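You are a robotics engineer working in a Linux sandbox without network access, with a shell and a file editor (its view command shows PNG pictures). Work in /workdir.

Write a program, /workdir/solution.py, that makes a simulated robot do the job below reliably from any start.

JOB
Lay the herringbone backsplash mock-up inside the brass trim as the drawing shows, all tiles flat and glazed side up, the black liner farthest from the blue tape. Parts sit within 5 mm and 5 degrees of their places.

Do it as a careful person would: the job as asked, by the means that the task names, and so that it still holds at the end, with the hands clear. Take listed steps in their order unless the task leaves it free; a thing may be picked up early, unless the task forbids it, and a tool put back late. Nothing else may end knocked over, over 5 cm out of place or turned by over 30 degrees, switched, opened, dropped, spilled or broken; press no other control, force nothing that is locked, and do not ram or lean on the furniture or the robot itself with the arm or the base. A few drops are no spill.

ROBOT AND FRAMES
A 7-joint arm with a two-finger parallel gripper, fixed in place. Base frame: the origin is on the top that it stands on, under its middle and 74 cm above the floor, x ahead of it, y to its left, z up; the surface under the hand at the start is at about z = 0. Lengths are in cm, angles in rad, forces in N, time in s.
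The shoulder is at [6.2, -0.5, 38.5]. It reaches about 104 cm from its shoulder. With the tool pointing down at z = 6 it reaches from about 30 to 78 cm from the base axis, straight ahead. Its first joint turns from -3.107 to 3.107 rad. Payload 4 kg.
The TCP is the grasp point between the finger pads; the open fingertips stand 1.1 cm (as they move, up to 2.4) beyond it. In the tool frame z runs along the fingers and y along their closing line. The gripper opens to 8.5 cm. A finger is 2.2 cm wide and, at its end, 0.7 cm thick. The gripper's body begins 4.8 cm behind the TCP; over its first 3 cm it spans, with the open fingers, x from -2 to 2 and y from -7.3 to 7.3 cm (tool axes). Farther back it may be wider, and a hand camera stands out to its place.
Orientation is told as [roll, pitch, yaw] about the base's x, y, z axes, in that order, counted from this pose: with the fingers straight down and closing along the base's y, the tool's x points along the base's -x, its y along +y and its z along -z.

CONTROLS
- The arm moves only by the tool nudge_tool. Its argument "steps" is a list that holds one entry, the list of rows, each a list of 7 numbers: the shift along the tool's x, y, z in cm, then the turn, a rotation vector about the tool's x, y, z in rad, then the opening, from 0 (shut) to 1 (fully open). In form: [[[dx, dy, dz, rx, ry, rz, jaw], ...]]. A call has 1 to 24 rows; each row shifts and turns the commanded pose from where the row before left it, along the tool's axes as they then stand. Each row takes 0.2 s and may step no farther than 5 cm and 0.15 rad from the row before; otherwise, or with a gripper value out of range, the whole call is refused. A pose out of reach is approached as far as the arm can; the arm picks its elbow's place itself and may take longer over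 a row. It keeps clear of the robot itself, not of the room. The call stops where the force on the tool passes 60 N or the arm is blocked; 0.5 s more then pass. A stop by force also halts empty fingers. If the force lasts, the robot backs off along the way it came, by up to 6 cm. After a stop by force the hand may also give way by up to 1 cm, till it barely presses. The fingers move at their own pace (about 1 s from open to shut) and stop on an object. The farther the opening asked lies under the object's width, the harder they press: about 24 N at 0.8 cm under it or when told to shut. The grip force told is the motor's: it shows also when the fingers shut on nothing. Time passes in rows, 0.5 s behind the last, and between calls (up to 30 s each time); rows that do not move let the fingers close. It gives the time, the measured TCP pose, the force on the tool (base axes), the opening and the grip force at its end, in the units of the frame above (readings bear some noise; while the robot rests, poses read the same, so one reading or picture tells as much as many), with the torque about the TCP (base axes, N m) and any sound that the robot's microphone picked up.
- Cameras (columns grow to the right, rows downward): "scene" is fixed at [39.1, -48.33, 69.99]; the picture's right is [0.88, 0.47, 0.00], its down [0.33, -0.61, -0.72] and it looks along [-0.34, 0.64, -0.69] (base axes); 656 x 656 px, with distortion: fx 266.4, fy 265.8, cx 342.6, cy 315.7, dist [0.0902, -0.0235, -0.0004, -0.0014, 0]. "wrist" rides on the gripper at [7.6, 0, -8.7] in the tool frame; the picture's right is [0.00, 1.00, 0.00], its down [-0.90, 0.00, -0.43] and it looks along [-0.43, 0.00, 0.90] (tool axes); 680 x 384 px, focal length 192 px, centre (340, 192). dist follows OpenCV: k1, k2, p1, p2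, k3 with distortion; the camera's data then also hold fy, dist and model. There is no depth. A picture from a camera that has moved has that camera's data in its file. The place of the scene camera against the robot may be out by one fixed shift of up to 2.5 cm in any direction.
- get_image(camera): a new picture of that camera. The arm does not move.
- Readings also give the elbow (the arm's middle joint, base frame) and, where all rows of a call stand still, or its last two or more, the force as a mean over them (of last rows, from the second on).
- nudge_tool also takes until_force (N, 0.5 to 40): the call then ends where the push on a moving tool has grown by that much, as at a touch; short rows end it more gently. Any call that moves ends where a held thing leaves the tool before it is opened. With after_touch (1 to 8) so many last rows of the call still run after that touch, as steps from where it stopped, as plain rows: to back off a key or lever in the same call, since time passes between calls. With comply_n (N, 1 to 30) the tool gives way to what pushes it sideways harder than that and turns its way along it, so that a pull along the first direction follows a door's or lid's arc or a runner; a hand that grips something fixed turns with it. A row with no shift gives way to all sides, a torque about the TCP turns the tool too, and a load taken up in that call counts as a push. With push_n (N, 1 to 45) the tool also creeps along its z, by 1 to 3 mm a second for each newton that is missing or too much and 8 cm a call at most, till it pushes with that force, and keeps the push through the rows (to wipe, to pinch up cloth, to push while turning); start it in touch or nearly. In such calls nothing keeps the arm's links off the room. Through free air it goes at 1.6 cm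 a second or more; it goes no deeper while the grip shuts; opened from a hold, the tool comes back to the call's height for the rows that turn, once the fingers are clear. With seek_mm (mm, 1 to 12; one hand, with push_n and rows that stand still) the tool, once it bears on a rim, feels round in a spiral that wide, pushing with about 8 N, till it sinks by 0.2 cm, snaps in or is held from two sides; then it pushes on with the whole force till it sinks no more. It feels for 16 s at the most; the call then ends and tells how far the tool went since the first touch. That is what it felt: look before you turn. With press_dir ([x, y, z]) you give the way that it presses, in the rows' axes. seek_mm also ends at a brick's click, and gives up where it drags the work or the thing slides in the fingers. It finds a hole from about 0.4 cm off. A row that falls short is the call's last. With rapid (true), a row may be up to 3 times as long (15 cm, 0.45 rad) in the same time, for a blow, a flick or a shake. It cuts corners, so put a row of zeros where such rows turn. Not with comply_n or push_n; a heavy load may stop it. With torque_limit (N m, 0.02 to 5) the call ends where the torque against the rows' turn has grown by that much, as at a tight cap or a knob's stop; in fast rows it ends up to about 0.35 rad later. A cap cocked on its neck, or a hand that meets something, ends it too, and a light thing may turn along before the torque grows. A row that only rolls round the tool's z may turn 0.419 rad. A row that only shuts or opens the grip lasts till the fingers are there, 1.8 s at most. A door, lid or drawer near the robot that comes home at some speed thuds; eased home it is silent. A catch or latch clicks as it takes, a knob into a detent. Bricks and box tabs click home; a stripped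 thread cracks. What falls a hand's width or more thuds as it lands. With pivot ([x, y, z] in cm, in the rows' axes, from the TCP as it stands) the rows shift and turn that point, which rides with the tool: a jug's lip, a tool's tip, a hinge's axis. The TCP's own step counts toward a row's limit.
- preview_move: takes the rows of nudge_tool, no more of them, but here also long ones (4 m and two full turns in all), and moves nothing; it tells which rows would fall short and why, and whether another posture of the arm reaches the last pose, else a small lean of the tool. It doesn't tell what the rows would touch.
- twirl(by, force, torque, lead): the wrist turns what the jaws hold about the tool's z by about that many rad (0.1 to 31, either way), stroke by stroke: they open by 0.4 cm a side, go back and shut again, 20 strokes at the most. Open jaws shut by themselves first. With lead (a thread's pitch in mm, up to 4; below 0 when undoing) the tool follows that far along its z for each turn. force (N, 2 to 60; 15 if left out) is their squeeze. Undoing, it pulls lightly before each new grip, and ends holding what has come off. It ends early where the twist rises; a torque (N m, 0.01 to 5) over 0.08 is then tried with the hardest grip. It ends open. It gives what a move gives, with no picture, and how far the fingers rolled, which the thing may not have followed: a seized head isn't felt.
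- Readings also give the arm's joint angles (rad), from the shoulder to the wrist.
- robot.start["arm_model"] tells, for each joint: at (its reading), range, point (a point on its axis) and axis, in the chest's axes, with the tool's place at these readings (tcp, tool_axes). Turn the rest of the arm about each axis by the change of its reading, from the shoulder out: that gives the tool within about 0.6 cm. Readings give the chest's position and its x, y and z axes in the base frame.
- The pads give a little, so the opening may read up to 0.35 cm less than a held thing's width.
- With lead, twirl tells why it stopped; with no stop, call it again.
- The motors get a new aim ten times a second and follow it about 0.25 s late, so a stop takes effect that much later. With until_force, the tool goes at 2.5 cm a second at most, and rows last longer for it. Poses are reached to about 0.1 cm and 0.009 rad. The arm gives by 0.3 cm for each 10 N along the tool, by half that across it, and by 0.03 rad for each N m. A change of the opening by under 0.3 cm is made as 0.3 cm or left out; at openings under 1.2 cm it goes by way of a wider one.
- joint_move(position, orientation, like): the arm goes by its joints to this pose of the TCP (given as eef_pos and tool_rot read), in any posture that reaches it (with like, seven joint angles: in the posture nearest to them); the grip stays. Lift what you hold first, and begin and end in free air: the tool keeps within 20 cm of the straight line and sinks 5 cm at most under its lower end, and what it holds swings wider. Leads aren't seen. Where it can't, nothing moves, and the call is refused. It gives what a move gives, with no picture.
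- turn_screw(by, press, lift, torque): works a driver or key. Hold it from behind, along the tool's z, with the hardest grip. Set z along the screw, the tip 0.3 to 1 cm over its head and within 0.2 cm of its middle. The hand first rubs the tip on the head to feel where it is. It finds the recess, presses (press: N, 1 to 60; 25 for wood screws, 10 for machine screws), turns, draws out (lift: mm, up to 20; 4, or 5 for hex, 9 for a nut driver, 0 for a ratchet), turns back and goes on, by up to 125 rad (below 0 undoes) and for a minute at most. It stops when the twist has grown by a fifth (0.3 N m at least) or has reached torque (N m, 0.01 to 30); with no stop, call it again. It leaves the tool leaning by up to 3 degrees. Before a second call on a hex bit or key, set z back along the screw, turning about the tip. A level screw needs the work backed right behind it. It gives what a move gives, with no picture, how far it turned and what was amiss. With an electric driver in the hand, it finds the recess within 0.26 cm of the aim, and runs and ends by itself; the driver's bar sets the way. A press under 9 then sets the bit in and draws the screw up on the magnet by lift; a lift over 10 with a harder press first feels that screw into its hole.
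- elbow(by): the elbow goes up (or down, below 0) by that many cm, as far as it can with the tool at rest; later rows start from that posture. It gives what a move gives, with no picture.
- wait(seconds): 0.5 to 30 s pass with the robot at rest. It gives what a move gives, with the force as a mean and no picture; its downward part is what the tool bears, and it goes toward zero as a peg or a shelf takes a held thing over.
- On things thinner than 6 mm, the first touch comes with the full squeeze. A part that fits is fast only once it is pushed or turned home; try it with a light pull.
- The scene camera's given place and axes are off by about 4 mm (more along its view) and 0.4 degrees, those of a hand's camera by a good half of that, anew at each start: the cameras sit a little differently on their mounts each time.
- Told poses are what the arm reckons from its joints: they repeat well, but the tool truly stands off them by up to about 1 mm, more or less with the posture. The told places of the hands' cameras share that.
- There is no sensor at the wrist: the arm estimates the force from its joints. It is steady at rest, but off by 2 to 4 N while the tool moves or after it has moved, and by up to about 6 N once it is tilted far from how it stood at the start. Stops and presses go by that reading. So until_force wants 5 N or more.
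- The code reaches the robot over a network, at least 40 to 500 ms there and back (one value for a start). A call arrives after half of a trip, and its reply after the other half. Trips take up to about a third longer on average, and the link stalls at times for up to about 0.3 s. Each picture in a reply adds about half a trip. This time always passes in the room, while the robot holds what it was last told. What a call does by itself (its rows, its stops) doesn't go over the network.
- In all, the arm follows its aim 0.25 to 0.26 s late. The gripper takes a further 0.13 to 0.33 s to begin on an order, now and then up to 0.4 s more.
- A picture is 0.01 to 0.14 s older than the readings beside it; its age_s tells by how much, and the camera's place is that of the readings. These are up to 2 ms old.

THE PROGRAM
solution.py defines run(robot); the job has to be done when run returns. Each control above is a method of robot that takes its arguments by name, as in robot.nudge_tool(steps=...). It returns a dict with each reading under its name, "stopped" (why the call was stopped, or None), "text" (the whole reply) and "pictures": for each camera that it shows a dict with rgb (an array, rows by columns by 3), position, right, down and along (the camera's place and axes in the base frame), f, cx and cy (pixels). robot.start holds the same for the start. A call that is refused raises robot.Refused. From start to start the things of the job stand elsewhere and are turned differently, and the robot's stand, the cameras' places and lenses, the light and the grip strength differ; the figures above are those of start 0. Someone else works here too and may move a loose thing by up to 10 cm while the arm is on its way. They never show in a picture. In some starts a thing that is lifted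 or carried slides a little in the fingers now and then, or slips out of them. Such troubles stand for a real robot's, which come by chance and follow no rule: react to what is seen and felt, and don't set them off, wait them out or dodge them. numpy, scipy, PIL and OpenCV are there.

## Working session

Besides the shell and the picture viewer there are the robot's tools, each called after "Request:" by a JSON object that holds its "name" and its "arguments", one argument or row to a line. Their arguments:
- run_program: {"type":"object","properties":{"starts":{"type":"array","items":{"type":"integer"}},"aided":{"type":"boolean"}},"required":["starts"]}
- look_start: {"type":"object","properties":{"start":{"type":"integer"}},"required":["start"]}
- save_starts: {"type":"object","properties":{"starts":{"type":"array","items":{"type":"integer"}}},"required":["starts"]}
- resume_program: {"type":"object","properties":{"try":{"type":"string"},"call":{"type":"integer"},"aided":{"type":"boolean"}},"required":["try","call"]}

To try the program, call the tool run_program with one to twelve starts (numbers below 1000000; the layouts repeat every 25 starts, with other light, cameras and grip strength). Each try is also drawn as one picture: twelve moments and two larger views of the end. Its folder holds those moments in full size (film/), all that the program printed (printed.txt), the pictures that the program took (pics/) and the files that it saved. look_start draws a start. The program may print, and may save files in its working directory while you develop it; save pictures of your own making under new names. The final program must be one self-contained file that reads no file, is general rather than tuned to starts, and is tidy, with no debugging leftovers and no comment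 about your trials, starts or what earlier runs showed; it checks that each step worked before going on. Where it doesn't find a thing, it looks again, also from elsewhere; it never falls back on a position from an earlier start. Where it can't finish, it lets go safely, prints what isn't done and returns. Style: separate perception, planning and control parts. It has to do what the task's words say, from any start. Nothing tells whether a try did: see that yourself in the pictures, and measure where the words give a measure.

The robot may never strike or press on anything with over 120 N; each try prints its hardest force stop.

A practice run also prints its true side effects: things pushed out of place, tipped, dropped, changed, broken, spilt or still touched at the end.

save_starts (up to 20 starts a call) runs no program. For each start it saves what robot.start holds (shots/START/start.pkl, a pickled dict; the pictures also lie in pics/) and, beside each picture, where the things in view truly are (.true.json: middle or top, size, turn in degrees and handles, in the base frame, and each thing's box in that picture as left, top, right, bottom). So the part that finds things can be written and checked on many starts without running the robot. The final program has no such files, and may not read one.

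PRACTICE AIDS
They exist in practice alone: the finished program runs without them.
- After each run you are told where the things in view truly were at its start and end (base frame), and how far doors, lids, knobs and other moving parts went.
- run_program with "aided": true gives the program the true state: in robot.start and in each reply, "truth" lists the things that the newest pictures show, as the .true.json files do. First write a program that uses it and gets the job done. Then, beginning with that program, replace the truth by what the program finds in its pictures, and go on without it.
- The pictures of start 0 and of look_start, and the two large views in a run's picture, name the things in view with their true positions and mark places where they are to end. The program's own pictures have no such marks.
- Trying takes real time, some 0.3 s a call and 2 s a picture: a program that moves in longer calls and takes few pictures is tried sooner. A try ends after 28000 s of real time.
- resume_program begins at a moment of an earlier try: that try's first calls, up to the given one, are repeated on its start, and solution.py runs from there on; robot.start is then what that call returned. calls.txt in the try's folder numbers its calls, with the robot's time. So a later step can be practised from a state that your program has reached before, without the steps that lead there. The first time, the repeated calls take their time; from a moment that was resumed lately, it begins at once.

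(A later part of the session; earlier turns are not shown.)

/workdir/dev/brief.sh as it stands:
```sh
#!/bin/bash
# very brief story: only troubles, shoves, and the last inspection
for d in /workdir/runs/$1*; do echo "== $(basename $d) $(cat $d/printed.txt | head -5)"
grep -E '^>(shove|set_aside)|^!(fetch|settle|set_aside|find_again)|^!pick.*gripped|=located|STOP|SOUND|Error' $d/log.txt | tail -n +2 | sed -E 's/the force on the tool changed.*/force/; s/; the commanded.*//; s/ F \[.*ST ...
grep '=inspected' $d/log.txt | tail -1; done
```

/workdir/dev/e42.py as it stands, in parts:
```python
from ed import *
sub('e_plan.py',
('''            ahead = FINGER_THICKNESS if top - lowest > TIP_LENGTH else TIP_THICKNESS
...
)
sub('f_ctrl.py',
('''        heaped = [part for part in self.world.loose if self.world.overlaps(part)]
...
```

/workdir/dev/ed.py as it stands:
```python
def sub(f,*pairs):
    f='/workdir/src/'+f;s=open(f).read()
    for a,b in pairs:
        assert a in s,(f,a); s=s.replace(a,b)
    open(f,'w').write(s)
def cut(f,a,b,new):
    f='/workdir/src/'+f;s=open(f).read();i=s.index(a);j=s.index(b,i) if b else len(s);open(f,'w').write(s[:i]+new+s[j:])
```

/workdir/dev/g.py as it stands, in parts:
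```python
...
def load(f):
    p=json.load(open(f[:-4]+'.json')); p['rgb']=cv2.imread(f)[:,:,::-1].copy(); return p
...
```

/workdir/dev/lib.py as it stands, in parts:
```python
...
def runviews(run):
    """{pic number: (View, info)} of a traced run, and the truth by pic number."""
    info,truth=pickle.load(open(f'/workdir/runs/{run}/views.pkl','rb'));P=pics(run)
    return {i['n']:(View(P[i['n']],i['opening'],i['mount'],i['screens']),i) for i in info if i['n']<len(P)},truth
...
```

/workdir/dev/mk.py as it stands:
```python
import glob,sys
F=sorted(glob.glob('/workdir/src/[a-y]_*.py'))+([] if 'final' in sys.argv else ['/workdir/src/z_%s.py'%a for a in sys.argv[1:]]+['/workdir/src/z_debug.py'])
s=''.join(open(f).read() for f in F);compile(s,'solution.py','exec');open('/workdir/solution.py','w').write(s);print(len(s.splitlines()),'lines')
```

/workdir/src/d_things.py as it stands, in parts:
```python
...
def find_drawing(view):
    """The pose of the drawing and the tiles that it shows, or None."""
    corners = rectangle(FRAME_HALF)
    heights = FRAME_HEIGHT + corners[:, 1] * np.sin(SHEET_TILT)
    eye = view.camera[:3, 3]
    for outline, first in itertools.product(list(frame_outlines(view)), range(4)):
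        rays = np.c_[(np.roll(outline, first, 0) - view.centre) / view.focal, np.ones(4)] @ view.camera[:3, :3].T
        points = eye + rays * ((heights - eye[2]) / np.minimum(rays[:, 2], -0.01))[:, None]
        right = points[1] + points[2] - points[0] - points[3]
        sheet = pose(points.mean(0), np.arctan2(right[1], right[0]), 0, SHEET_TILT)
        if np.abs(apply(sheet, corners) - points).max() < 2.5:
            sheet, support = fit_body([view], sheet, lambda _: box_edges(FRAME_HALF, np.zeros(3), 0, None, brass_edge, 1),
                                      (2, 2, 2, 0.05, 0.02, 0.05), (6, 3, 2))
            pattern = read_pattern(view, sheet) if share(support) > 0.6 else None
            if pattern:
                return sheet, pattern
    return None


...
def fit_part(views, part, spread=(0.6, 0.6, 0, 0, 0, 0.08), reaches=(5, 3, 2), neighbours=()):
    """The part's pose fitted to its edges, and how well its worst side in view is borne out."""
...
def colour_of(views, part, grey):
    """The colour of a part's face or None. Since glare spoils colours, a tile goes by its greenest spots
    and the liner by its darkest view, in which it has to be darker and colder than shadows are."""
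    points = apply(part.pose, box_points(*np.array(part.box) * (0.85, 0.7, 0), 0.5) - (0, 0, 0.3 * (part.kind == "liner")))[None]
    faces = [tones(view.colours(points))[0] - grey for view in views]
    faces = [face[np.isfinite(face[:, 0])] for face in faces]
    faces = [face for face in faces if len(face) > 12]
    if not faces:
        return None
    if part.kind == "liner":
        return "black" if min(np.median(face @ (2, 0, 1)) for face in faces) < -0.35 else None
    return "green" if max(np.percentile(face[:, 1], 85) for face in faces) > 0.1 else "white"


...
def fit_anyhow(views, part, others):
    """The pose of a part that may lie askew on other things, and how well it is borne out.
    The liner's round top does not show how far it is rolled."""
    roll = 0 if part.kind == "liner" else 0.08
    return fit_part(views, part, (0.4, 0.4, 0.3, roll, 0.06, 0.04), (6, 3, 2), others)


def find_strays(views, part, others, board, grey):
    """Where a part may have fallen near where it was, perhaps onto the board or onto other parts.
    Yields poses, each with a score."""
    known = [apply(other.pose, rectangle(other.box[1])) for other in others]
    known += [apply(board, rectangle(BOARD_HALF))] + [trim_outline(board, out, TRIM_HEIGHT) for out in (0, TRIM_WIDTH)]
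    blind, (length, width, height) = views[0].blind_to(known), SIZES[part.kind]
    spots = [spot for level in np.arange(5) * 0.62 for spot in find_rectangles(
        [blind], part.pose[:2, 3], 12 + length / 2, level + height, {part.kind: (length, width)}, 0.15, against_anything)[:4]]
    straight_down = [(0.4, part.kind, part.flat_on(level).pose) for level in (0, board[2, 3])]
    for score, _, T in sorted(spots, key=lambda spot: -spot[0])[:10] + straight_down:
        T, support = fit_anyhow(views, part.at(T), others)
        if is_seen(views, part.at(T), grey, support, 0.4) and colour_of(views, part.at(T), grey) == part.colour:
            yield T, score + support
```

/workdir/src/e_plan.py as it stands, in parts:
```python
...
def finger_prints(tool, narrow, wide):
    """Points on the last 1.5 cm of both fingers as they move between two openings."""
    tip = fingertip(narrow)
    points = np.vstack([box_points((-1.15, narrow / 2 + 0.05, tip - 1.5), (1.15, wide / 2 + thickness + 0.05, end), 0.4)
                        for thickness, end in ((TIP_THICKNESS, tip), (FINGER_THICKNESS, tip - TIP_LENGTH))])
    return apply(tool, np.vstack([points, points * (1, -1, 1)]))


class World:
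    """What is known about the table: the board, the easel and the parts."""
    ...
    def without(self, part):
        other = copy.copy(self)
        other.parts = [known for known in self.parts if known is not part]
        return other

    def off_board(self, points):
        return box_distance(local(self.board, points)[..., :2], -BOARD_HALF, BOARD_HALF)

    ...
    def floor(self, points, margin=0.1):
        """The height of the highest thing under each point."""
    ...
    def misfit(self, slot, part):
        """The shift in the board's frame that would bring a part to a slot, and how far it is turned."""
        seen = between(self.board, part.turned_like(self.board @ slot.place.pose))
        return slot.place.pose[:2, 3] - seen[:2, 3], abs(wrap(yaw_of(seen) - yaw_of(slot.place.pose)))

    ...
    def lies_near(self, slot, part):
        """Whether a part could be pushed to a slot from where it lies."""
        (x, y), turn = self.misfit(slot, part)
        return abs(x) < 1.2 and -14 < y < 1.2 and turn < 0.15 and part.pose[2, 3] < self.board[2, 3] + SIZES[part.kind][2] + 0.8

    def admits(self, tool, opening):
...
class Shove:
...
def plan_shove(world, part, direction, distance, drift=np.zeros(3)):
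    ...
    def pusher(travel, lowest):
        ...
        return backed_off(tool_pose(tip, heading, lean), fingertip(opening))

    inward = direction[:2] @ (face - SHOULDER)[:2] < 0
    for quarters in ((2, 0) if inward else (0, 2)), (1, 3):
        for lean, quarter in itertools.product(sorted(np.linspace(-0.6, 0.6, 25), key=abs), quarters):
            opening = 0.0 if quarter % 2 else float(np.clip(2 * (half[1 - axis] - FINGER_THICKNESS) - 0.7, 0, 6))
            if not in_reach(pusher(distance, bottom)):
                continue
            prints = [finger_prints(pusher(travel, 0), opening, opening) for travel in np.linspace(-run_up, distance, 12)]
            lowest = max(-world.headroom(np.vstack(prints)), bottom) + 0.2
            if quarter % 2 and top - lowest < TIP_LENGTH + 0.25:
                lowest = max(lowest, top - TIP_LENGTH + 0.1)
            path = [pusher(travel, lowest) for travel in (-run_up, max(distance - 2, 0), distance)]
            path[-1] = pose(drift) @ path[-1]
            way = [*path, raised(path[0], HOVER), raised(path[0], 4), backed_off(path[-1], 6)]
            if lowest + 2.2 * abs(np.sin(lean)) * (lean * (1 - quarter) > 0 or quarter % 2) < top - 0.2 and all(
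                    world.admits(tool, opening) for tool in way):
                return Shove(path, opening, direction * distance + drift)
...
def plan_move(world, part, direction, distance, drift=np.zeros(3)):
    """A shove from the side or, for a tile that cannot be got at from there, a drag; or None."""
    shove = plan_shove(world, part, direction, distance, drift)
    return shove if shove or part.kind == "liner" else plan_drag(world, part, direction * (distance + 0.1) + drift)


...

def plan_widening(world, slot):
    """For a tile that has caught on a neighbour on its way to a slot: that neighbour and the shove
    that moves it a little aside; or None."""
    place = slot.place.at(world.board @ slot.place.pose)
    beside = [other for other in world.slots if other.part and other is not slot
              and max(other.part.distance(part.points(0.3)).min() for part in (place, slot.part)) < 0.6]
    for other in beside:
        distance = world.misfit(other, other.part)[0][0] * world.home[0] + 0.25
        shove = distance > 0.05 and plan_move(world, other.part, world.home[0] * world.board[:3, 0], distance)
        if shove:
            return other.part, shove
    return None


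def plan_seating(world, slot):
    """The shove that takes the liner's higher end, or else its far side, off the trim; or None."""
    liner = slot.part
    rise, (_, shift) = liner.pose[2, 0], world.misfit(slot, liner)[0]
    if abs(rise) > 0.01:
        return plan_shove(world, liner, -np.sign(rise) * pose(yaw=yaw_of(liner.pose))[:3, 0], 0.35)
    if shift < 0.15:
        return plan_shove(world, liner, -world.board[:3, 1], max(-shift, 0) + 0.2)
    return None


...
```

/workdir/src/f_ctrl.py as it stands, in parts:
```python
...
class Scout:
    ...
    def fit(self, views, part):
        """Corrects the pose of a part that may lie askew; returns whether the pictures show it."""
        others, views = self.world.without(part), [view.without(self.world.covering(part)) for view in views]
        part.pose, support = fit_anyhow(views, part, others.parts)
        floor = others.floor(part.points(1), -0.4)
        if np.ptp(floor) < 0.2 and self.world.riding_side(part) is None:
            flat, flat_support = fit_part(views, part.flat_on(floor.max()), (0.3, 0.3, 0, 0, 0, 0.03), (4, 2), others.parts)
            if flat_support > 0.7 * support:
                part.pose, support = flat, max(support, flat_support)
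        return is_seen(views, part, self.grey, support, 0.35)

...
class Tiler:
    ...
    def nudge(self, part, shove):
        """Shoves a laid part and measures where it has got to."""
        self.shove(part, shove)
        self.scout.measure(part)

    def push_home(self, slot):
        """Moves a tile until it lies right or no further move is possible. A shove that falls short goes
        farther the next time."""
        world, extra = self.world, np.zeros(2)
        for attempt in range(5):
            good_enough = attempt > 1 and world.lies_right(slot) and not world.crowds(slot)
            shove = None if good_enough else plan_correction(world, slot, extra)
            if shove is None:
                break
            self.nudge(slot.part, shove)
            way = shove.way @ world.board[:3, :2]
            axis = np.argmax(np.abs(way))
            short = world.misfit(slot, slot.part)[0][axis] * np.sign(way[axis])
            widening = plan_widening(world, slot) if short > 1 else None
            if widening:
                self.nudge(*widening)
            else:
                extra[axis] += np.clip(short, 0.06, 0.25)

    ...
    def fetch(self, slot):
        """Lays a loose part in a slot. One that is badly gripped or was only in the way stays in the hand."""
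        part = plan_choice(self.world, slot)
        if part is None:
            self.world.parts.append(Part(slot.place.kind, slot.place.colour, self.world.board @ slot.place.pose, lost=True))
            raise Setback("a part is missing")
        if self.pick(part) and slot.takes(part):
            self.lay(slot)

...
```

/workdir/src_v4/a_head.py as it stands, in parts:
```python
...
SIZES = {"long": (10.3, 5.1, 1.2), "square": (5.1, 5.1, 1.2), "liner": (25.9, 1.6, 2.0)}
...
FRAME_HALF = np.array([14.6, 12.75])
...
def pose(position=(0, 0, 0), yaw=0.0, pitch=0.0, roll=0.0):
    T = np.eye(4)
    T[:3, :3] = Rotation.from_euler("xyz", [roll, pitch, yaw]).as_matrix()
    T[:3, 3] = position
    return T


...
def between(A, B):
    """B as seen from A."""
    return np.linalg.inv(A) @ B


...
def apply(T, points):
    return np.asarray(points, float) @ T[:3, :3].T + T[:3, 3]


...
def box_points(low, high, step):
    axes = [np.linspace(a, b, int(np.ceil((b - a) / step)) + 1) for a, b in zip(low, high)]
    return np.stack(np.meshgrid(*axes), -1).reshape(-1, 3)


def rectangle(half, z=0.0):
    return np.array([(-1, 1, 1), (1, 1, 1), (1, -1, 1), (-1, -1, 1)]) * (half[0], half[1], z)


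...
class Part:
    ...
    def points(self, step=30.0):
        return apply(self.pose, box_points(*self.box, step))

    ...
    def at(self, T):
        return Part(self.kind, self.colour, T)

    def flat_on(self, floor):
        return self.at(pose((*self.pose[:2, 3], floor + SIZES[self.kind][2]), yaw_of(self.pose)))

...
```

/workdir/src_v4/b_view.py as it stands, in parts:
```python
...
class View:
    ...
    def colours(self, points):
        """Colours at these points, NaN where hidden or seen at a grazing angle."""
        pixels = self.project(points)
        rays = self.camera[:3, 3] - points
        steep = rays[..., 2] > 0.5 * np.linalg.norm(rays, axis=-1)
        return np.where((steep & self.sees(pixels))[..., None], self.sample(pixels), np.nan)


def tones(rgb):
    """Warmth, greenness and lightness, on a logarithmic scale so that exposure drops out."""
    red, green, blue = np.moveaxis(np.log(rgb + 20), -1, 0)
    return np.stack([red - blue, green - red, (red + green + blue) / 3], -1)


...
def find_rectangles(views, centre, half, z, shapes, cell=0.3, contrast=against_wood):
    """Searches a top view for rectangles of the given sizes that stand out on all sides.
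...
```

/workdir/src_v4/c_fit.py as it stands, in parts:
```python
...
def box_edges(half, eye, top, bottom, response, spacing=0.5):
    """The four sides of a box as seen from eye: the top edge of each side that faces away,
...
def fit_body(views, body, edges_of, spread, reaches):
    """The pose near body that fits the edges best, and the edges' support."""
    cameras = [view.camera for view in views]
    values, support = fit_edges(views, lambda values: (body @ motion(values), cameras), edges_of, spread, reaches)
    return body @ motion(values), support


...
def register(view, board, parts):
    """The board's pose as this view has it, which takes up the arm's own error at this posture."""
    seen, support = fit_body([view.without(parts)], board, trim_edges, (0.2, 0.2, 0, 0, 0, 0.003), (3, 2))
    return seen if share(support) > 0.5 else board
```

```bash
cd /workdir; cp -r src src_v5; dev/brief.sh 037 90 | sed -E 's/#[0-9]+ (nudge|joint) t[0-9]+ [0-9]* ?//g; s/, -?0\.0\]/]/g; s/STOP //g; s/!fetch \(.a part slipped out of the fingers.\);//g; s/(row [0-9]+: )?the held thing left the tool/SLIP/g; s/white/w/g; s/green/g/g; s/-long/L/g; s/-square/S/g; s/shove //g' | cut -c1-1500
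```

```text
== 037_start501 
gS [-5.43, -0.09];gS [0.06, -0.21];[22.48, -23.48, 7.1] SLIP;=located True wL<23.12 -22.68 1.20|0.0 0.0 172.7>;>set_aside;[50.19, -8.96, 7.03] SLIP;!set_aside ('a part slipped out of the fingers');=located True wL<47.58 -7.52 1.20|0.0 0.0 161.1>;wL [-2.0, -0.06];[39.13, 47.15, 6.92] SLIP;=located True gL<39.13 47.38 1.20|0.0 0.0 6.7>;gL [0.07, -0.22];[39.15, 47.26, 7.06] SLIP;=located True gL<39.30 47.54 1.20|0.0 0.0 7.5>;gL [-0.06, -0.21];gL [-0.05, -0.27];wS [-0.22, -0.07];2 >set_aside;wL [0.02, -0.15];>set_aside;gS [0.02, -0.17];[42.23, 11.02, 5.6] row 12: force;[42.27, 28.99, 5.6] row 11: force
=inspected 0.14,-0.15 0.17,0.01 0.13,-0.13 0.11,-0.13 0.06,-0.15 0.09,-0.07 0.11,-0.05 0.13,0.11 0.09,-0.03 0.08,0.04 0.00,-0.08 0.06,0.05 0.02,0.04
== 037_start502 
gS [-2.4, 2.53];wL [0.11, 0.11];wL [-0.16, -0.25];wL [-1.77, 1.76];wS [-4.23, 3.68];wS [0.16, -0.29];wS [-0.12, -0.23];gL [-3.16, 3.19];gL [-1.43, 1.36];[52.55, 9.32, 7.05] SLIP;=located True gL<52.73 9.41 1.20|0.0 0.0 31.8>;wL [-0.15, -0.11];>set_aside;wL [-0.1, -0.15];[35.64, -3.93, 3.56] row 1: force;!fetch ('the fingers met something');=located True black-liner<32.80 -1.86 2.00|0.0 0.0 141.0>;[27.08, -32.99, 5.72] row 10: force;[39.84, -20.29, 5.69] row 10: force
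=inspected 0.17,-0.17 0.19,-0.07 0.14,-0.12 0.09,-0.12 -0.01,-0.16 0.11,-0.10 0.17,-0.05 0.16,0.05 0.11,0.00 0.08,-0.03 0.05,-0.08 -0.01,0.06 0.07,0.01
== 037_start504 
gL [-3.67, 4.09];gL [0.16, 0.09];wS [-3.59, 4.09];wS [0.23, -0.12];gL [-1.32, 1.49];wL [-1.3, 1.48];!fetch ('a part has been moved');=located True gS<45.41 11.80 1.20|0.0 0.0 28.1>;gS [-1.41, 1.3];wL [0.16, 0.16];[36.4, -23.56, 5.68] row 10: force;[23.65, -36.3, 5.66] row 10: force
=inspected -0.28,-0.26 -0.15,-0.16 -0.21,-0.14 0.08,-0.13! -0.10,-0.12 0.01,-0.15 -0.16,-0.05 -0.15,-0.10 0.09,0.09! -0.04,-0.00 -0.04,0.07 0.08,0.08 0.00,0.00
== 037_start508 
gS [-5.5, -0.51];gS [0.07, -0.24];wL [-4.66, -0.31];wS [-7.35, -0.59];wS [0.12, -0.41];[29.83, 7.98, 4.17] row 4: force;gL [-0.0, -0.49];gL [-6.4, 0.22];[31.79, 7.87, 3.61] row 9: force;wS [-0.0, -0.31];gL [-4.1, 0.32];[31.87, 7.64, 3.5] row 7: force;wS [-0.0, -0.09];gL [-3.9, 0.37];[31.91, 7.52, 3.51] row 6: force;wS [-0.0, -0.06];gL [-3.85, 0.29];[31.93, 7.49, 3.44] row 6: force;wS [-0.0, -0.15];!settle ('a part does not go home');>set_aside;gL [-6.4, -0.24];gL [-2.34, -0.36];gL [0.07, -0.25];wS [-0.21, -0.06];wS [0.31, -0.06];>set_aside;wL [-0.07, -0.22];wL [-0.18, 0.04];>set_aside;[42.3, -8.88, 5.66] row 10: force;[42.3, 9.17, 5.66] row 10: force
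=inspected 0.16,-0.16 0.17,-0.08 0.15,-0.14 0.14,-0.17 0.04,-0.20 0.09,-0.12 0.11,-0.08 0.08,-0.01 0.03,-0.04 0.03,-0.07 -0.01,-0.13 -0.01,-0.02 -0.02,-0.05
== 037_start509 
gS [-7.53, -0.46];gS [0.03, -0.23];wL [-4.49, -0.39];wS [-5.04, -0.51];gL [-0.17, -0.05];gL [-0.05, -0.23];gL [-0.29, -0.08];wS [-0.08, -0.28];>set_aside;=located True wL<26.78 -8.92 1.20|0.0 0.0 -1.1>;wL [-0.05, -2.6];wL [-0.06, -0.2];[42.5, 1.07, 5.69] row 10: force;[42.52, 19.11, 5.7] row 10: force
=inspected 0.10,-0.16 0.14,-0.12 0.07,-0.13 -0.08,-0.07 -0.18,-0.10 0.07,-0.06 0.13,-0.05 0.14,-0.02 0.09,0.01 0.04,0.00 -0.01,-0.02 -0.09,0.08 -0.06,-0.01
== 037_start515 
gS [-5.53, -0.53];gS [0.07, -0.24];wL [-0.09, -0.29];wL [-0.17, 0.05];wL [-4.61, -0.4];wL [0.08, -0.26];wS [-7.59, -0.55];wS [0.05, -0.18];gL [-6.08, -0.09];gL [0.24, 0.01];gL [-2.03, -0.22];>set_aside;wS [-0.17, -0.05];=located True wL<30.96 -18.42 1.20|0.0 0.0 1.7>;wL [0.08, -2.6];wL [-0.07, -0.23];[42.51, -8.93, 5.67] row 11: force;[42.46, 9.08, 5.67] row 12: force
=inspected 0.10,-0.15 0.11,-0.10 0.09,-0.14 0.03,-0.16 -0.02,-0.16 0.06,-0.10 0.07,-0.10 0.08,0.07 0.02,-0.09 0.01,0.02 -0.01,-0.07 -0.03,-0.01 -0.03,0.04
== 037_start522 
gS [-5.62, -0.49];gS [0.08, -0.29];wL [-4.67, -0.52];wL [0.07, -0.24];wS [-7.59, -0.49];wS [0.28, -0.09];wS [0.08, -0.26];gL [-6.12, -0.03];gL [-2.08, -0.15];gL [-0.24, -0.03];wS [-0.23, -0.07];wL [-0.24, -0.07];wL [0.05, -0.18];[19.11, 51.81, 7.1] SLIP;=located True gS<19.54 52.39 1.20|0.0 0.0 4.3>;gS [-0.06, -0.21];gS [-0.18, 0.06];[42.56, 9.06, 5.68] row 10: force;[42.54, -8.9, 5.68] row 10: force
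=inspected 0.15,-0.20 0.20,-0.11 0.14,-0.12 0.01,-0.14 -0.08,-0.20 0.12,-0.09 0.16,-0.07 0.16,-0.02 0.13,-0.05 0.10,0.01 0.05,-0.13 0.03,-0.04 -0.06,-0.01
== 037_start542 
gL [-7.45, 8.25];2 gL [0.33, -0.21];gL [0.29, 0.19];gL [0.32, -0.21];wS [-5.97, 6.67];wS [0.21, 0.11];wL [-1.99, 2.09];wL [0.21, -0.23];gL [-2.78, 3.54];gL [0.31, 0.17];wL [-2.29, 2.59];gS [-1.31, 1.43];wL [0.11, 0.14];[29.24, -23.62, 5.67] row 10: force;[16.46, -36.23, 5.68] row 10: force
=inspected -0.16,-0.20 -0.10,-0.14 -0.17,-0.11 -0.14,-0.12 -0.08,-0.15 0.02,-0.08 -0.17,0.05 -0.13,-0.06 -0.09,-0.08 -0.02,-0.02 0.03,-0.05 0.15,0.04 -0.04,0.01
```

```bash
cd /workdir/dev; cat > e43.py <<'E'
from ed import *
cut('e_plan.py','def plan_widening','def plan_seating','''def plan_parting(world, slot):
    """For a tile that has caught on a neighbour's corner on its way to a slot: the shoves that move the two
    apart, each with its part."""
    place, moves = slot.place.at(world.board @ slot.place.pose), []
    for other in world.slots:
        if other.part and max(other.part.distance(part.points(0.3)).min() for part in (place, slot.part)) < 0.6:
            sign = world.side if other is slot else -world.side
            distance = sign * world.misfit(other, other.part)[0][0] + 0.25
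            if distance > 0.12:
                moves.append((other.part, plan_move(world, other.part, sign * world.board[:3, 0], distance)))
    return [move for move in moves if move[1]]


''')
sub('f_ctrl.py',('''            widening = plan_widening(world, slot) if short > 1 else None
            if widening:
                self.nudge(*widening)
            else:
''','''            if short > 1:
                for part, shove in plan_parting(world, slot):
                    self.nudge(part, shove)
            else:
'''))
E
python3 e43.py; f=../runs/037_start504/log.txt; n=$(grep -n "^>inspect" $f | tail -1 | cut -d: -f1); sed -n "$n,\$p" $f | grep -v "nudge\|joint" | cut -c1-100 | paste -sd' ' | sed 's/   fit//g' | cut -c1-2500
```

```text
>inspect >look_at_board (2.20, 0.75, -0.75, -2.20)   #546 pic 151   #549 pic 152   #552 pic 153   #555 pic 154 =register <0.01 0.01 0.00|0.0 0.0 -0.0> =register <-0.02 0.00 0.00|0.0 0.0 -0.1> =register <-0.02 -0.02 0.00|0.0 0.0 -0.0> =register <-0.03 0.01 0.00|0.0 0.0 0.0>  <0.16 -0.04 0.10|-2.5 -0.9 -0.2> 0.62  <-0.00 0.06 0.00|0.0 0.0 0.4> 0.48  <-0.02 0.15 -0.05|0.5 0.1 0.1> 1.00  <0.02 0.00 0.00|0.0 0.0 0.1> 1.00  <-0.04 0.16 0.03|0.5 -0.1 0.0> 1.00  <0.00 0.01 0.00|0.0 0.0 0.0> 1.00  <-0.16 -0.07 -0.16|5.1 1.1 0.7> 0.24  <0.01 0.03 0.00|0.0 0.0 -0.6> 0.18  <-0.08 0.20 -0.02|0.9 0.8 -0.1> 1.00  <-0.01 0.00 0.00|0.0 0.0 0.1> 1.00  <-0.03 -0.01 -0.03|3.2 1.1 0.3> 0.85  <-0.00 0.02 0.00|0.0 0.0 -0.1> 0.85  <0.02 0.11 0.00|-4.5 1.1 -0.2> 0.71  <0.01 -0.05 0.00|0.0 0.0 0.1> 0.64  <-0.02 0.15 0.02|-0.7 -1.1 0.0> 1.00  <0.01 0.00 0.00|0.0 0.0 0.2> 1.00  <-0.10 -0.15 -0.09|-0.8 -0.0 -0.8> 0.14  <0.01 -0.01 0.00|0.0 0.0 -0.2> 0.14  <-0.07 0.01 0.05|-1.4 0.4 0.3> 1.00  <-0.01 -0.02 0.00|0.0 0.0 0.1> 1.00  <-0.07 -0.01 0.04|-0.4 -1.7 0.0>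 0.98  <0.01 -0.00 0.00|0.0 0.0 0.0> 0.98  <0.09 0.03 -0.02|0.5 1.5 0.2> 0.74  <-0.02 0.00 0.00|0.0 0.0 -0.2> 0.71  <-0.02 -0.10 -0.05|-0.0 -0.3 0.0> 0.73  <0.04 -0.02 0.00|0.0 0.0 0.2> 0.73 =inspected -0.28,-0.26 -0.15,-0.16 -0.21,-0.14 0.08,-0.13! -0.10,-0.12 0.01,-0.15 -0.16,-0.05 -0.15, >settle slot green-long<-2.60 -3.42 1.20|0.0 0.0 0.0> >measure green-long<21.87 -18.26 2.46|0.0 0.0 -134.9>   #558 pic 155 =register <-0.01 0.00 0.00|0.0 0.0 0.0>   #561 pic 156 =register <-0.06 0.01 0.00|0.0 0.0 -0.0>  <-0.20 -0.04 0.04|0.7 -1.2 0.5> 0.89  <0.04 0.00 0.00|0.0 0.0 -0.4> 0.89 =measured <-2.69 -3.60 1.20|0.0 0.0 0.2> >push_home slot green-long<-2.60 -3.42 1.20|0.0 0.0 0.0> >settle slot green-long<2.55 1.72 1.20|0.0 0.0 0.0> >measure green-long<22.02 -25.71 2.46|0.0 0.0 -134.1>   #564 pic 157 =register <-0.00 0.00 0.00|0.0 0.0 0.0>   #567 pic 158 =register <0.04 -0.06 0.00|0.0 0.0 0.0>  <-0.23 -0.11 0.01|0.5 -0.1 -0.8> 1.00  <0.00 -0.00 0.00|0.0 0.0 -0.0> 1.00 =measured <2.41 1.70 1.20|0.0 0.0 0.2> >push_home slot green-long<2.55 1.72 1.20|0.0 0.0 0.0> >leave cpu 40.92
```

```bash
cd /workdir/dev; cat > t33.py <<'E'
from lib import *
L=pickle.load(open('layouts.pkl','rb'));l=L[0]
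def test(run,ns,sel=None):
    V,_=runviews(run);i=V[ns[0]][1]
    W=World(i['board'],l['sheet'],l['pattern']);W.parts=[Part(*p) for p in i['parts']]
    views=[]
    for n in ns:
        v=V[n][0];v.camera=W.board@between(register(v,W.board,W.parts),v.camera);views.append(v)
    for p in W.parts:
        if W.off_board(p.pose[:3,3])>0: continue
        o=[]
        for x,y in ((0,0),(.3,0),(-.3,0),(0,.3),(0,-.3)):
            T,s=fit_anyhow(views,p.at(p.pose@pose((x,y,0))),W.without(p).parts)
            o.append('%.2f,%.2f,%.2f:%.2f'%(*between(W.board,T)[:3,3],s))
        print(p.colour[0],p.kind[:2],' '.join(o))
test('037_start504',(151,152,153,154))
test('036_start522',(27,28))
E
python3 t33.py; grep -n "pic 2[0-9]$" ../runs/036_start522/log.txt | paste -sd' '
```

```text
g lo -8.03,-8.78,1.30:0.62 -7.82,-8.77,1.45:0.80 -7.87,-8.79,1.41:0.61 -7.89,-8.75,1.54:0.58 -8.03,-8.78,1.32:0.65
g sq 10.29,-8.74,1.17:0.85 10.29,-8.75,1.15:0.85 10.28,-8.74,1.17:0.85 10.28,-8.74,1.17:0.85 10.29,-8.77,1.14:0.85
g lo 2.54,1.66,1.11:0.14 2.36,1.66,1.14:0.39 2.54,1.66,1.10:0.14 2.55,1.68,1.31:0.17 2.55,1.66,1.12:0.14
g sq -10.53,6.82,1.20:0.71 -10.51,6.76,1.27:0.75 -10.53,6.82,1.21:0.71 -10.50,6.81,1.26:0.79 -10.53,6.82,1.21:0.71
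g lo -2.68,-3.63,1.05:0.24 -2.91,-3.61,1.10:0.43 -2.68,-3.63,1.06:0.19 -2.71,-3.66,1.17:0.39 -2.66,-3.62,1.26:0.20
g lo 7.81,6.96,1.18:0.74 7.75,6.95,1.23:0.64 7.81,6.96,1.18:0.74 7.81,6.96,1.17:0.74 7.80,6.94,1.19:0.72
w lo -10.52,-0.99,1.23:1.00 -10.52,-1.00,1.24:1.00 -10.52,-1.01,1.25:1.00 -10.61,-0.98,1.49:0.90 -10.52,-0.99,1.23:1.00
w lo 10.22,-0.84,1.25:1.00 10.21,-0.85,1.26:1.00 10.22,-0.85,1.26:1.00 10.22,-0.84,1.25:1.00 10.22,-0.84,1.25:1.00
w lo -5.32,4.18,1.22:1.00 -5.32,4.20,1.22:1.00 -5.32,4.19,1.23:1.00 -5.32,4.18,1.22:1.00 -5.32,4.18,1.22:1.00
w sq -0.17,-8.76,1.15:1.00 -0.17,-8.75,1.15:1.00 -0.17,-8.84,1.20:0.81 -0.17,-8.75,1.16:0.98 -0.17,-8.75,1.16:1.00
w sq -0.06,6.94,1.24:0.98 -0.06,6.99,1.26:0.95 -0.06,6.96,1.26:0.93 -0.08,6.93,1.27:0.98 -0.06,6.94,1.24:0.98
w lo 5.03,-6.11,1.18:1.00 5.03,-6.11,1.19:1.00 5.03,-6.17,1.19:1.00 5.03,-6.11,1.19:1.00 5.02,-6.10,1.20:1.00
b li -0.03,10.34,1.98:0.73 -0.03,10.34,1.98:0.73 -0.04,10.34,1.98:0.73 -0.15,11.01,1.78:0.54 0.00,10.32,2.01:0.72
g sq 10.15,-8.61,1.39:0.82 10.09,-8.72,1.15:1.00 10.15,-8.63,1.37:0.91 10.14,-8.61,1.38:0.91 10.15,-8.61,1.38:0.82
w lo 9.71,-0.54,1.64:0.40 9.71,-0.36,1.71:0.38 9.71,-0.54,1.63:0.41 9.71,-0.54,1.64:0.40 10.38,-0.70,1.22:0.61
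132:  #66 pic 20 136:  #69 pic 21 147:  #73 pic 22 152:  #75 pic 23 157:  #77 pic 24 161:  #79 pic 25 169:  #83 pic 26 175:  #85 pic 27 188:  #92 pic 28 192:  #95 pic 29
```

```bash
cd /workdir; python3 - <<'E'
import glob,re,collections
picks=collections.Counter();slips=collections.Counter();per=[]
for f in sorted(glob.glob('runs/0[1-9]*/log.txt')):
    kind=None;n=0;fault=False
    for l in open(f):
        m=re.match(r'>pick (\w+)-(\w+)',l)
        if m: kind=m[2];fault=False
        if l.startswith('=held') and 'on board' not in l: picks[kind]+=1
        if 'FAULT drop' in l: fault=True
        if 'held thing left' in l and not fault:
            slips[kind]+=1;n+=1
            if kind=='liner': print(f,l[:90].strip())
    per.append(n)
print(picks,slips,collections.Counter(per))
E
```

```text
runs/033_start410/log.txt #472 nudge t662 2 [24.21, -35.49, 8.3] F [-4.0, -1.0, -1.0] o 0.00 j 0.0 -0.1 0.4 -1.2 S
runs/034_start324/log.txt #723 nudge t1204 2 [42.48, 12.5, 8.35] F [-0.0, -0.0, -0.0] o 0.00 j -0.0 0.1 0.3 1.2 ST
Counter({'long': 724, 'square': 321, 'liner': 127}) Counter({'long': 48, 'square': 19, 'liner': 2, None: 1}) Counter({0: 45, 1: 18, 2: 8, 3: 5, 4: 4, 5: 1})
```

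```bash
cd /workdir; python3 dev/mk.py final; python3 -m pyflakes solution.py 2>&1 | head; awk 'length>120{print FILENAME": "FNR": "length}' src/[a-y]*.py; python3 - <<'E'
import ast,re
s=open('solution.py').read();t=ast.parse(s)
names=[n.name for n in ast.walk(t) if isinstance(n,(ast.FunctionDef,ast.ClassDef))]
names+=[x.id for n in t.body if isinstance(n,ast.Assign) for tg in n.targets for x in ast.walk(tg) if isinstance(x,ast.Name)]
print([n for n in names if len(re.findall(r'\b%s\b'%n,s))<2])
E
```

```text
1779 lines
python3.13: No module named pyflakes
src/d_things.py: 27: 122
src/d_things.py: 125: 129
src/d_things.py: 173: 126
src/e_plan.py: 199: 128
src/e_plan.py: 332: 122
src/f_ctrl.py: 234: 124
src/f_ctrl.py: 517: 124
['__str__']
```

```bash
cd /workdir/dev; cat > e44.py <<'E'
from ed import *
sub('d_things.py',
('''            sheet, support = fit_body([view], sheet, lambda _: box_edges(FRAME_HALF, np.zeros(3), 0, None, brass_edge, 1),
                                      (2, 2, 2, 0.05, 0.02, 0.05), (6, 3, 2))
''','''            sheet, support = fit_body([view], sheet, lambda _: edges, (2, 2, 2, 0.05, 0.02, 0.05), (6, 3, 2))
'''),
('''    corners = rectangle(FRAME_HALF)
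''','''    corners, edges = rectangle(FRAME_HALF), box_edges(FRAME_HALF, np.zeros(3), 0, None, brass_edge, 1)
'''),
('''    points = apply(part.pose, box_points(*np.array(part.box) * (0.85, 0.7, 0), 0.5) - (0, 0, 0.3 * (part.kind == "liner")))[None]
    faces = [tones(view.colours(points))[0] - grey for view in views]
''','''    points = box_points(*np.array(part.box) * (0.85, 0.7, 0), 0.5) - (0, 0, 0.3 * (part.kind == "liner"))
    faces = [tones(view.colours(apply(part.pose, points)[None]))[0] - grey for view in views]
'''),
('''    spots = [spot for level in np.arange(5) * 0.62 for spot in find_rectangles(
        [blind], part.pose[:2, 3], 12 + length / 2, level + height, {part.kind: (length, width)}, 0.15, against_anything)[:4]]
''','''    spots = []
    for level in np.arange(5) * 0.62:
        spots += find_rectangles([blind], part.pose[:2, 3], 12 + length / 2, level + height,
                                 {part.kind: (length, width)}, 0.15, against_anything)[:4]
'''))
sub('e_plan.py',
('''        return abs(x) < 1.2 and -14 < y < 1.2 and turn < 0.15 and part.pose[2, 3] < self.board[2, 3] + SIZES[part.kind][2] + 0.8
''','''        lift = part.pose[2, 3] - self.board[2, 3] - SIZES[part.kind][2]
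        return abs(x) < 1.2 and -14 < y < 1.2 and turn < 0.15 and lift < 0.8
'''),
('''            prints = [finger_prints(pusher(travel, 0), opening, opening) for travel in np.linspace(-run_up, distance, 12)]
''','''            prints = [finger_prints(pusher(at, 0), opening, opening) for at in np.linspace(-run_up, distance, 12)]
'''))
sub('f_ctrl.py',
('''            flat, flat_support = fit_part(views, part.flat_on(floor.max()), (0.3, 0.3, 0, 0, 0, 0.03), (4, 2), others.parts)
''','''            level = part.flat_on(floor.max())
            flat, flat_support = fit_part(views, level, (0.3, 0.3, 0, 0, 0, 0.03), (4, 2), others.parts)
'''),
('''            self.world.parts.append(Part(slot.place.kind, slot.place.colour, self.world.board @ slot.place.pose, lost=True))
''','''            missing = slot.place.at(self.world.board @ slot.place.pose)
            missing.lost = True
            self.world.parts.append(missing)
'''))
E
python3 e44.py; cd ..; awk 'length>120{print FILENAME": "FNR": "length}' src/[a-y]*.py; python3 dev/mk.py
```

```text
1857 lines
```

Request:
{"name": "run_program", "arguments": {
  "starts": [533,500,503,507,511,512,513,514]
}}

```text
start 533: the program ran to its end; ended at 1207 s after 670 calls; force stops 0; side effects: none; picture: runs/038_start533/film.png
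truly, at the start (base frame, cm): long tile middle [16.0, 24.5, 0.6], turned 12.0 degrees; long tile middle [11.9, 35.0, 0.6], turned 180.0 degrees; long tile middle [38.4, 25.7, 0.6], turned 157.0 degrees; long tile middle [22.8, 52.6, 0.6], turned -91.0 degrees; long tile middle [11.8, -20.4, 0.6], turned 26.0 degrees; long tile middle [29.1, -53.3, 0.6], turned -102.0 degrees; long tile middle [30.4, -21.2, 0.6], turned 30.0 degrees; long tile middle [26.7, -38.2, 0.6], turned 53.0 degrees; square tile middle [42.0, 43.4, 0.6], turned 147.0 degrees; square tile middle [28.4, 35.7, 0.6], turned -19.0 degrees; square tile middle [9.3, -40.5, 0.6], turned 120.0 degrees; square tile middle [41.1, -34.2, 0.6], turned 103.0 degrees; pencil liner middle [25.4, 17.6, 1.0], turned -4.0 degrees; tile drawing middle [57.6, 12.1, 13.3], turned -90.0 degrees
truly, at the end (base frame, cm): long tile middle [28.5, 2.7, 1.9], turned -90.0 degrees; long tile middle [33.7, -2.4, 1.9], turned 90.0 degrees; long tile middle [23.3, 7.9, 1.9], turned 90.0 degrees; long tile middle [38.8, -7.6, 1.9], turned 90.0 degrees; long tile middle [31.1, -10.2, 1.9], turned 180.0 degrees; long tile middle [36.3, 5.3, 1.9], turned 0.0 degrees; long tile middle [31.0, 10.5, 1.9], turned 0.0 degrees; long tile middle [25.9, -5.0, 1.9], turned -180.0 degrees; square tile middle [38.8, 10.5, 1.9], turned 90.0 degrees; square tile middle [23.3, -10.3, 1.9], turned 180.0 degrees; square tile middle [39.0, 0.2, 1.9], turned 180.0 degrees; square tile middle [23.4, 0.1, 1.9], turned -180.0 degrees; pencil liner middle [42.4, 0.1, 2.3], turned -90.0 degrees; tile drawing middle [57.6, 12.1, 13.3], turned -90.0 degrees

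start 500: the program ran to its end; ended at 871 s after 615 calls; force stops 0; side effects: none; picture: runs/038_start500/film.png
truly, at the start (base frame, cm): long tile middle [13.5, 39.8, 0.6], turned 23.0 degrees; long tile middle [26.3, 53.5, 0.6], turned -2.0 degrees; long tile middle [35.5, 46.0, 0.6], turned 3.0 degrees; long tile middle [52.5, 47.5, 0.6], turned -92.0 degrees; long tile middle [17.4, -0.2, 0.6], turned 5.0 degrees; long tile middle [25.7, -11.9, 0.6], turned -24.0 degrees; long tile middle [45.1, 0.2, 0.6], turned -155.0 degrees; long tile middle [44.9, -11.0, 0.6], turned -20.0 degrees; square tile middle [36.0, 65.9, 0.6], turned 114.0 degrees; square tile middle [16.6, 65.3, 0.6], turned 22.0 degrees; square tile middle [11.2, -21.7, 0.6], turned 67.0 degrees; square tile middle [23.6, -28.3, 0.6], turned 157.0 degrees; pencil liner middle [34.1, 39.0, 1.0], turned -7.0 degrees
truly, at the end (base frame, cm): long tile middle [28.5, 22.6, 1.9], turned 90.0 degrees; long tile middle [33.7, 17.4, 1.9], turned 90.0 degrees; long tile middle [23.4, 27.8, 1.9], turned 90.0 degrees; long tile middle [38.9, 12.3, 1.9], turned -90.0 degrees; long tile middle [36.3, 25.2, 1.9], turned 0.0 degrees; long tile middle [31.1, 30.3, 1.9], turned 0.0 degrees; long tile middle [31.2, 9.7, 1.9], turned 180.0 degrees; long tile middle [26.0, 14.9, 1.9], turned 0.0 degrees; square tile middle [38.9, 30.3, 1.9], turned 90.0 degrees; square tile middle [23.3, 9.7, 1.9], turned 0.0 degrees; square tile middle [38.9, 20.0, 1.9], turned -180.0 degrees; square tile middle [23.4, 20.1, 1.9], turned -90.0 degrees; pencil liner middle [42.4, 20.1, 2.3], turned 90.0 degrees; tile drawing middle [66.6, 14.1, 13.3], turned -92.0 degrees

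start 503: the program ran to its end; ended at 1014 s after 611 calls; force stops 0; side effects: none; picture: runs/038_start503/film.png
truly, at the start (base frame, cm): long tile middle [7.6, 60.6, 0.6], turned 56.0 degrees; long tile middle [34.9, 72.6, 0.6], turned -9.0 degrees; long tile middle [23.1, 50.5, 0.6], turned 91.0 degrees; long tile middle [46.4, 59.7, 0.6], turned 56.0 degrees; long tile middle [20.8, -1.8, 0.6], turned -21.0 degrees; long tile middle [13.4, -21.5, 0.6], turned -27.0 degrees; long tile middle [56.5, 0.7, 0.6], turned -115.0 degrees; long tile middle [43.4, -9.3, 0.6], turned 131.0 degrees; square tile middle [9.2, 45.5, 0.6], turned -68.0 degrees; square tile middle [19.4, 61.7, 0.6], turned 46.0 degrees; square tile middle [19.1, -31.6, 0.6], turned -17.0 degrees; square tile middle [46.9, -22.0, 0.6], turned -68.0 degrees; pencil liner middle [31.5, 41.1, 1.0], turned 0.0 degrees; tile drawing middle [57.5, 30.6, 13.3], turned -91.0 degrees
truly, at the end (base frame, cm): long tile middle [33.7, 17.4, 1.9], turned 90.0 degrees; long tile middle [38.8, 12.3, 1.9], turned 90.0 degrees; long tile middle [23.3, 27.7, 1.9], turned 90.0 degrees; long tile middle [28.5, 22.5, 1.9], turned 90.0 degrees; long tile middle [36.3, 25.1, 1.9], turned 0.0 degrees; long tile middle [31.0, 30.3, 1.9], turned 0.0 degrees; long tile middle [31.1, 9.6, 1.9], turned 0.0 degrees; long tile middle [25.9, 14.8, 1.9], turned 180.0 degrees; square tile middle [23.3, 9.7, 1.9], turned -90.0 degrees; square tile middle [38.8, 30.3, 1.9], turned 0.0 degrees; square tile middle [38.9, 20.0, 1.9], turned 90.0 degrees; square tile middle [23.3, 20.0, 1.9], turned 90.0 degrees; pencil liner middle [42.3, 20.0, 2.3], turned 90.0 degrees; tile drawing middle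 [57.5, 30.6, 13.3], turned -91.0 degrees

start 507: the program ran to its end; ended at 881 s after 627 calls; force stops 0; side effects: none; picture: runs/038_start507/film.png
truly, at the start (base frame, cm): long tile middle [16.5, 36.9, 0.6], turned -173.0 degrees; long tile middle [19.6, 45.8, 0.6], turned 11.0 degrees; long tile middle [33.1, 38.1, 0.6], turned -10.0 degrees; long tile middle [50.4, 46.6, 0.6], turned -67.0 degrees; long tile middle [19.7, -10.4, 0.6], turned -26.0 degrees; long tile middle [43.6, -40.8, 0.6], turned -160.0 degrees; long tile middle [41.8, -23.3, 0.6], turned 141.0 degrees; long tile middle [4.0, -22.2, 0.6], turned -133.0 degrees; square tile middle [20.0, 56.9, 0.6], turned 90.0 degrees; square tile middle [34.9, 56.7, 0.6], turned -97.0 degrees; square tile middle [18.7, -29.8, 0.6], turned -12.0 degrees; square tile middle [41.6, -10.6, 0.6], turned 81.0 degrees; pencil liner middle [29.1, 29.1, 1.0], turned 3.0 degrees
truly, at the end (base frame, cm): long tile middle [28.5, 12.4, 1.9], turned -90.0 degrees; long tile middle [33.7, 7.3, 1.9], turned 90.0 degrees; long tile middle [23.3, 17.7, 1.9], turned 90.0 degrees; long tile middle [38.9, 2.2, 1.9], turned -90.0 degrees; long tile middle [36.3, 15.1, 1.9], turned 0.0 degrees; long tile middle [25.9, 4.7, 1.9], turned -180.0 degrees; long tile middle [31.1, -0.4, 1.9], turned -180.0 degrees; long tile middle [31.0, 20.2, 1.9], turned 0.0 degrees; square tile middle [38.9, 20.3, 1.9], turned 0.0 degrees; square tile middle [23.3, -0.5, 1.9], turned -90.0 degrees; square tile middle [38.9, 9.9, 1.9], turned 90.0 degrees; square tile middle [23.3, 10.0, 1.9], turned 180.0 degrees; pencil liner middle [42.4, 10.0, 2.3], turned 90.0 degrees; tile drawing middle [59.3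, 17.2, 13.3], turned -96.0 degrees

start 511: the program ran to its end; ended at 849 s after 606 calls; force stops 0; side effects: none; picture: runs/038_start511/film.png
truly, at the start (base frame, cm): long tile middle [59.1, 2.7, 0.6], turned 87.0 degrees; long tile middle [27.8, 9.8, 0.6], turned 131.0 degrees; long tile middle [37.3, -6.5, 0.6], turned -35.0 degrees; long tile middle [53.4, -15.3, 0.6], turned -61.0 degrees; long tile middle [-8.2, -24.6, 0.6], turned -51.0 degrees; long tile middle [-6.2, -47.3, 0.6], turned 1.0 degrees; long tile middle [8.3, -46.0, 0.6], turned -54.0 degrees; long tile middle [0.6, -59.3, 0.6], turned 152.0 degrees; square tile middle [36.8, 21.0, 0.6], turned -24.0 degrees; square tile middle [47.2, -0.4, 0.6], turned 58.0 degrees; square tile middle [-25.7, -50.4, 0.6], turned 21.0 degrees; square tile middle [-18.1, -32.6, 0.6], turned -9.0 degrees; pencil liner middle [28.8, -11.1, 1.0], turned -50.0 degrees; tile drawing middle [37.5, -48.4, 13.3], turned -138.0 degrees
truly, at the end (base frame, cm): long tile middle [18.5, -29.1, 1.9], turned -135.0 degrees; long tile middle [18.4, -36.5, 1.9], turned 45.0 degrees; long tile middle [18.5, -14.5, 1.9], turned 45.0 degrees; long tile middle [18.5, -21.8, 1.9], turned -135.0 degrees; long tile middle [11.2, -25.4, 1.9], turned -45.0 degrees; long tile middle [25.9, -25.5, 1.9], turned 135.0 degrees; long tile middle [25.8, -18.1, 1.9], turned -45.0 degrees; long tile middle [11.2, -32.7, 1.9], turned 135.0 degrees; square tile middle [31.3, -23.6, 1.9], turned -135.0 degrees; square tile middle [5.7, -27.2, 1.9], turned -45.0 degrees; square tile middle [24.0, -31.0, 1.9], turned 135.0 degrees; square tile middle [13.1, -20.0, 1.9], turned 45.0 degrees; pencil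 liner middle [26.4, -33.5, 2.3], turned -135.0 degrees; tile drawing middle [37.5, -48.4, 13.3], turned -138.0 degrees

start 512: the program ran to its end; ended at 87 s after 38 calls; force stops 0; side effects: none; picture: runs/038_start512/film.png
truly, at the start (base frame, cm): long tile middle [30.0, 10.7, 0.6], turned 131.0 degrees; long tile middle [67.8, 0.0, 0.6], turned 63.0 degrees; long tile middle [44.0, 0.5, 0.6], turned -16.0 degrees; long tile middle [46.9, 23.2, 0.6], turned 41.0 degrees; long tile middle [2.1, -29.3, 0.6], turned -55.0 degrees; long tile middle [-6.9, -35.1, 0.6], turned -26.0 degrees; long tile middle [11.3, -43.8, 0.6], turned -136.0 degrees; long tile middle [11.7, -60.0, 0.6], turned -42.0 degrees; square tile middle [34.3, 19.4, 0.6], turned 150.0 degrees; square tile middle [49.7, 13.7, 0.6], turned -97.0 degrees; square tile middle [-13.1, -49.5, 0.6], turned 14.0 degrees; square tile middle [1.6, -48.7, 0.6], turned -104.0 degrees; pencil liner middle [33.3, -7.9, 1.0], turned -36.0 degrees; filler spreader middle [80.3, -14.1, 0.8], turned -115.0 degrees
truly, at the end (base frame, cm): long tile middle [30.0, 10.7, 0.6], turned 131.0 degrees; long tile middle [67.8, 0.0, 0.6], turned 63.0 degrees; long tile middle [44.0, 0.5, 0.6], turned -16.0 degrees; long tile middle [46.9, 23.2, 0.6], turned 41.0 degrees; long tile middle [2.1, -29.3, 0.6], turned -55.0 degrees; long tile middle [-6.9, -35.1, 0.6], turned -26.0 degrees; long tile middle [11.3, -43.8, 0.6], turned -136.0 degrees; long tile middle [11.7, -60.0, 0.6], turned -42.0 degrees; square tile middle [34.3, 19.4, 0.6], turned 150.0 degrees; square tile middle [49.7, 13.7, 0.6], turned -97.0 degrees; square tile middle [-13.1, -49.5, 0.6], turned 14.0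 degrees; square tile middle [1.6, -48.7, 0.6], turned -104.0 degrees; pencil liner middle [33.3, -7.9, 1.0], turned -36.0 degrees; tile drawing middle [38.4, -46.9, 13.3], turned -135.0 degrees
Not finished: the drawing could not be read.

start 513: the program ran to its end; ended at 766 s after 525 calls; force stops 0; side effects: none; picture: runs/038_start513/film.png
truly, at the start (base frame, cm): long tile middle [33.7, 24.3, 0.6], turned -12.0 degrees; long tile middle [76.8, 25.6, 0.6], turned -49.0 degrees; long tile middle [59.1, 3.6, 0.6], turned -39.0 degrees; long tile middle [66.2, 10.8, 0.6], turned -7.0 degrees; long tile middle [14.9, -17.5, 0.6], turned -72.0 degrees; long tile middle [-5.7, -28.3, 0.6], turned 94.0 degrees; long tile middle [25.7, -25.0, 0.6], turned -49.0 degrees; long tile middle [13.5, -42.8, 0.6], turned -161.0 degrees; square tile middle [51.5, 27.3, 0.6], turned -7.0 degrees; square tile middle [64.8, 32.3, 0.6], turned -115.0 degrees; square tile middle [1.7, -38.8, 0.6], turned -162.0 degrees; square tile middle [18.8, -31.4, 0.6], turned -159.0 degrees; pencil liner middle [48.5, 4.8, 1.0], turned -42.0 degrees
truly, at the end (base frame, cm): long tile middle [36.1, -4.3, 1.9], turned 44.0 degrees; long tile middle [36.1, -18.9, 1.9], turned 45.0 degrees; long tile middle [36.1, 3.1, 1.9], turned 45.0 degrees; long tile middle [36.1, -11.6, 1.9], turned 45.0 degrees; long tile middle [43.4, -0.5, 1.9], turned -45.0 degrees; long tile middle [43.4, -8.0, 1.9], turned 135.0 degrees; long tile middle [28.8, -15.3, 1.9], turned -45.0 degrees; long tile middle [28.8, -7.9, 1.9], turned -46.0 degrees; square tile middle [23.3, -9.7, 1.9], turned 45.0 degrees; square tile middle [48.9, -6.0, 1.9], turned 135.0 degrees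; square tile middle [41.6, -13.5, 1.9], turned -135.0 degrees; square tile middle [30.7, -2.5, 1.9], turned -46.0 degrees; pencil liner middle [44.0, -15.9, 2.3], turned 45.0 degrees; tile drawing middle [59.4, -24.2, 13.3], turned -131.0 degrees

start 514: the program ran to its end; ended at 1087 s after 704 calls; force stops 0; side effects: none; picture: runs/038_start514/film.png
truly, at the start (base frame, cm): long tile middle [22.2, 70.5, 0.6], turned -1.0 degrees; long tile middle [4.7, 44.4, 0.6], turned -11.0 degrees; long tile middle [33.5, 39.6, 0.6], turned 0.0 degrees; long tile middle [40.9, 52.9, 0.6], turned -25.0 degrees; long tile middle [17.6, -28.0, 0.6], turned 66.0 degrees; long tile middle [17.8, -16.5, 0.6], turned -5.0 degrees; long tile middle [32.9, -7.2, 0.6], turned -85.0 degrees; long tile middle [42.3, -22.0, 0.6], turned 39.0 degrees; square tile middle [27.9, 49.1, 0.6], turned 103.0 degrees; square tile middle [9.6, 30.4, 0.6], turned -134.0 degrees; square tile middle [4.6, -15.2, 0.6], turned 62.0 degrees; square tile middle [21.0, -7.5, 0.6], turned -146.0 degrees; pencil liner middle [30.0, 32.1, 1.0], turned -6.0 degrees; tile drawing middle [57.6, 25.0, 13.3], turned -86.0 degrees
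truly, at the end (base frame, cm): long tile middle [33.9, 7.1, 1.9], turned 90.0 degrees; long tile middle [23.6, 17.5, 1.9], turned -90.0 degrees; long tile middle [18.4, 22.6, 1.9], turned 90.0 degrees; long tile middle [28.8, 12.3, 1.9], turned 90.0 degrees; long tile middle [31.3, 20.0, 1.9], turned 180.0 degrees; long tile middle [26.1, 25.3, 1.9], turned 0.0 degrees; long tile middle [26.1, 4.5, 1.9], turned 0.0 degrees; long tile middle [20.9, 9.7, 1.9], turned 0.0 degrees; square tile middle [33.9, 25.2, 1.9], turned 0.0 degrees; square tile middle [18.3, 4.5, 1.9], turned -180.0 degrees; square tile middle [33.9, 14.9, 1.9], turned -90.0 degrees; square tile middle [18.4, 14.8, 1.9], turned 0.0 degrees; pencil liner middle [37.4, 14.9, 2.3], turned -90.0 degrees; tile drawing middle [57.6, 25.0, 13.3], turned -86.0 degrees
```

```bash
cd /workdir; grep -v "^  #" runs/038_start512/log.txt | cut -c1-150 | tail -8; cd dev; python3 pv.py 038_start512:7 038_start512:8 038_start512:9 038_start512:10 && echo ok; cat pv.py
```

```text
>go_to_station <22.42 28.62 38.00|0.0 0.0 60.2>
=calibrate <22.66 -22.50 1.28|0.0 0.0 -135.0> [-0.29, -0.16, 0.02, 0.34, 0.69, 0.24] 0.99
>read_drawing
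!read_drawing Unfinished('the drawing could not be read')
!survey Unfinished('the drawing could not be read')
!prepare Unfinished('the drawing could not be read')
>leave
cpu 3.51
ok
# pv.py run:pic ... : show pictures (cropped to the upper part, 2 per row)
from lib import *
ims=[]
for a in sys.argv[1:]:
    r,n=a.split(':');f=wfiles(r)[int(n)]
    im=load(f)['rgb'];cv2.putText(im,a[-8:],(5,15),0,.5,(255,255,0),1);ims.append(im[:300])
save('a',grid(ims,2))
```

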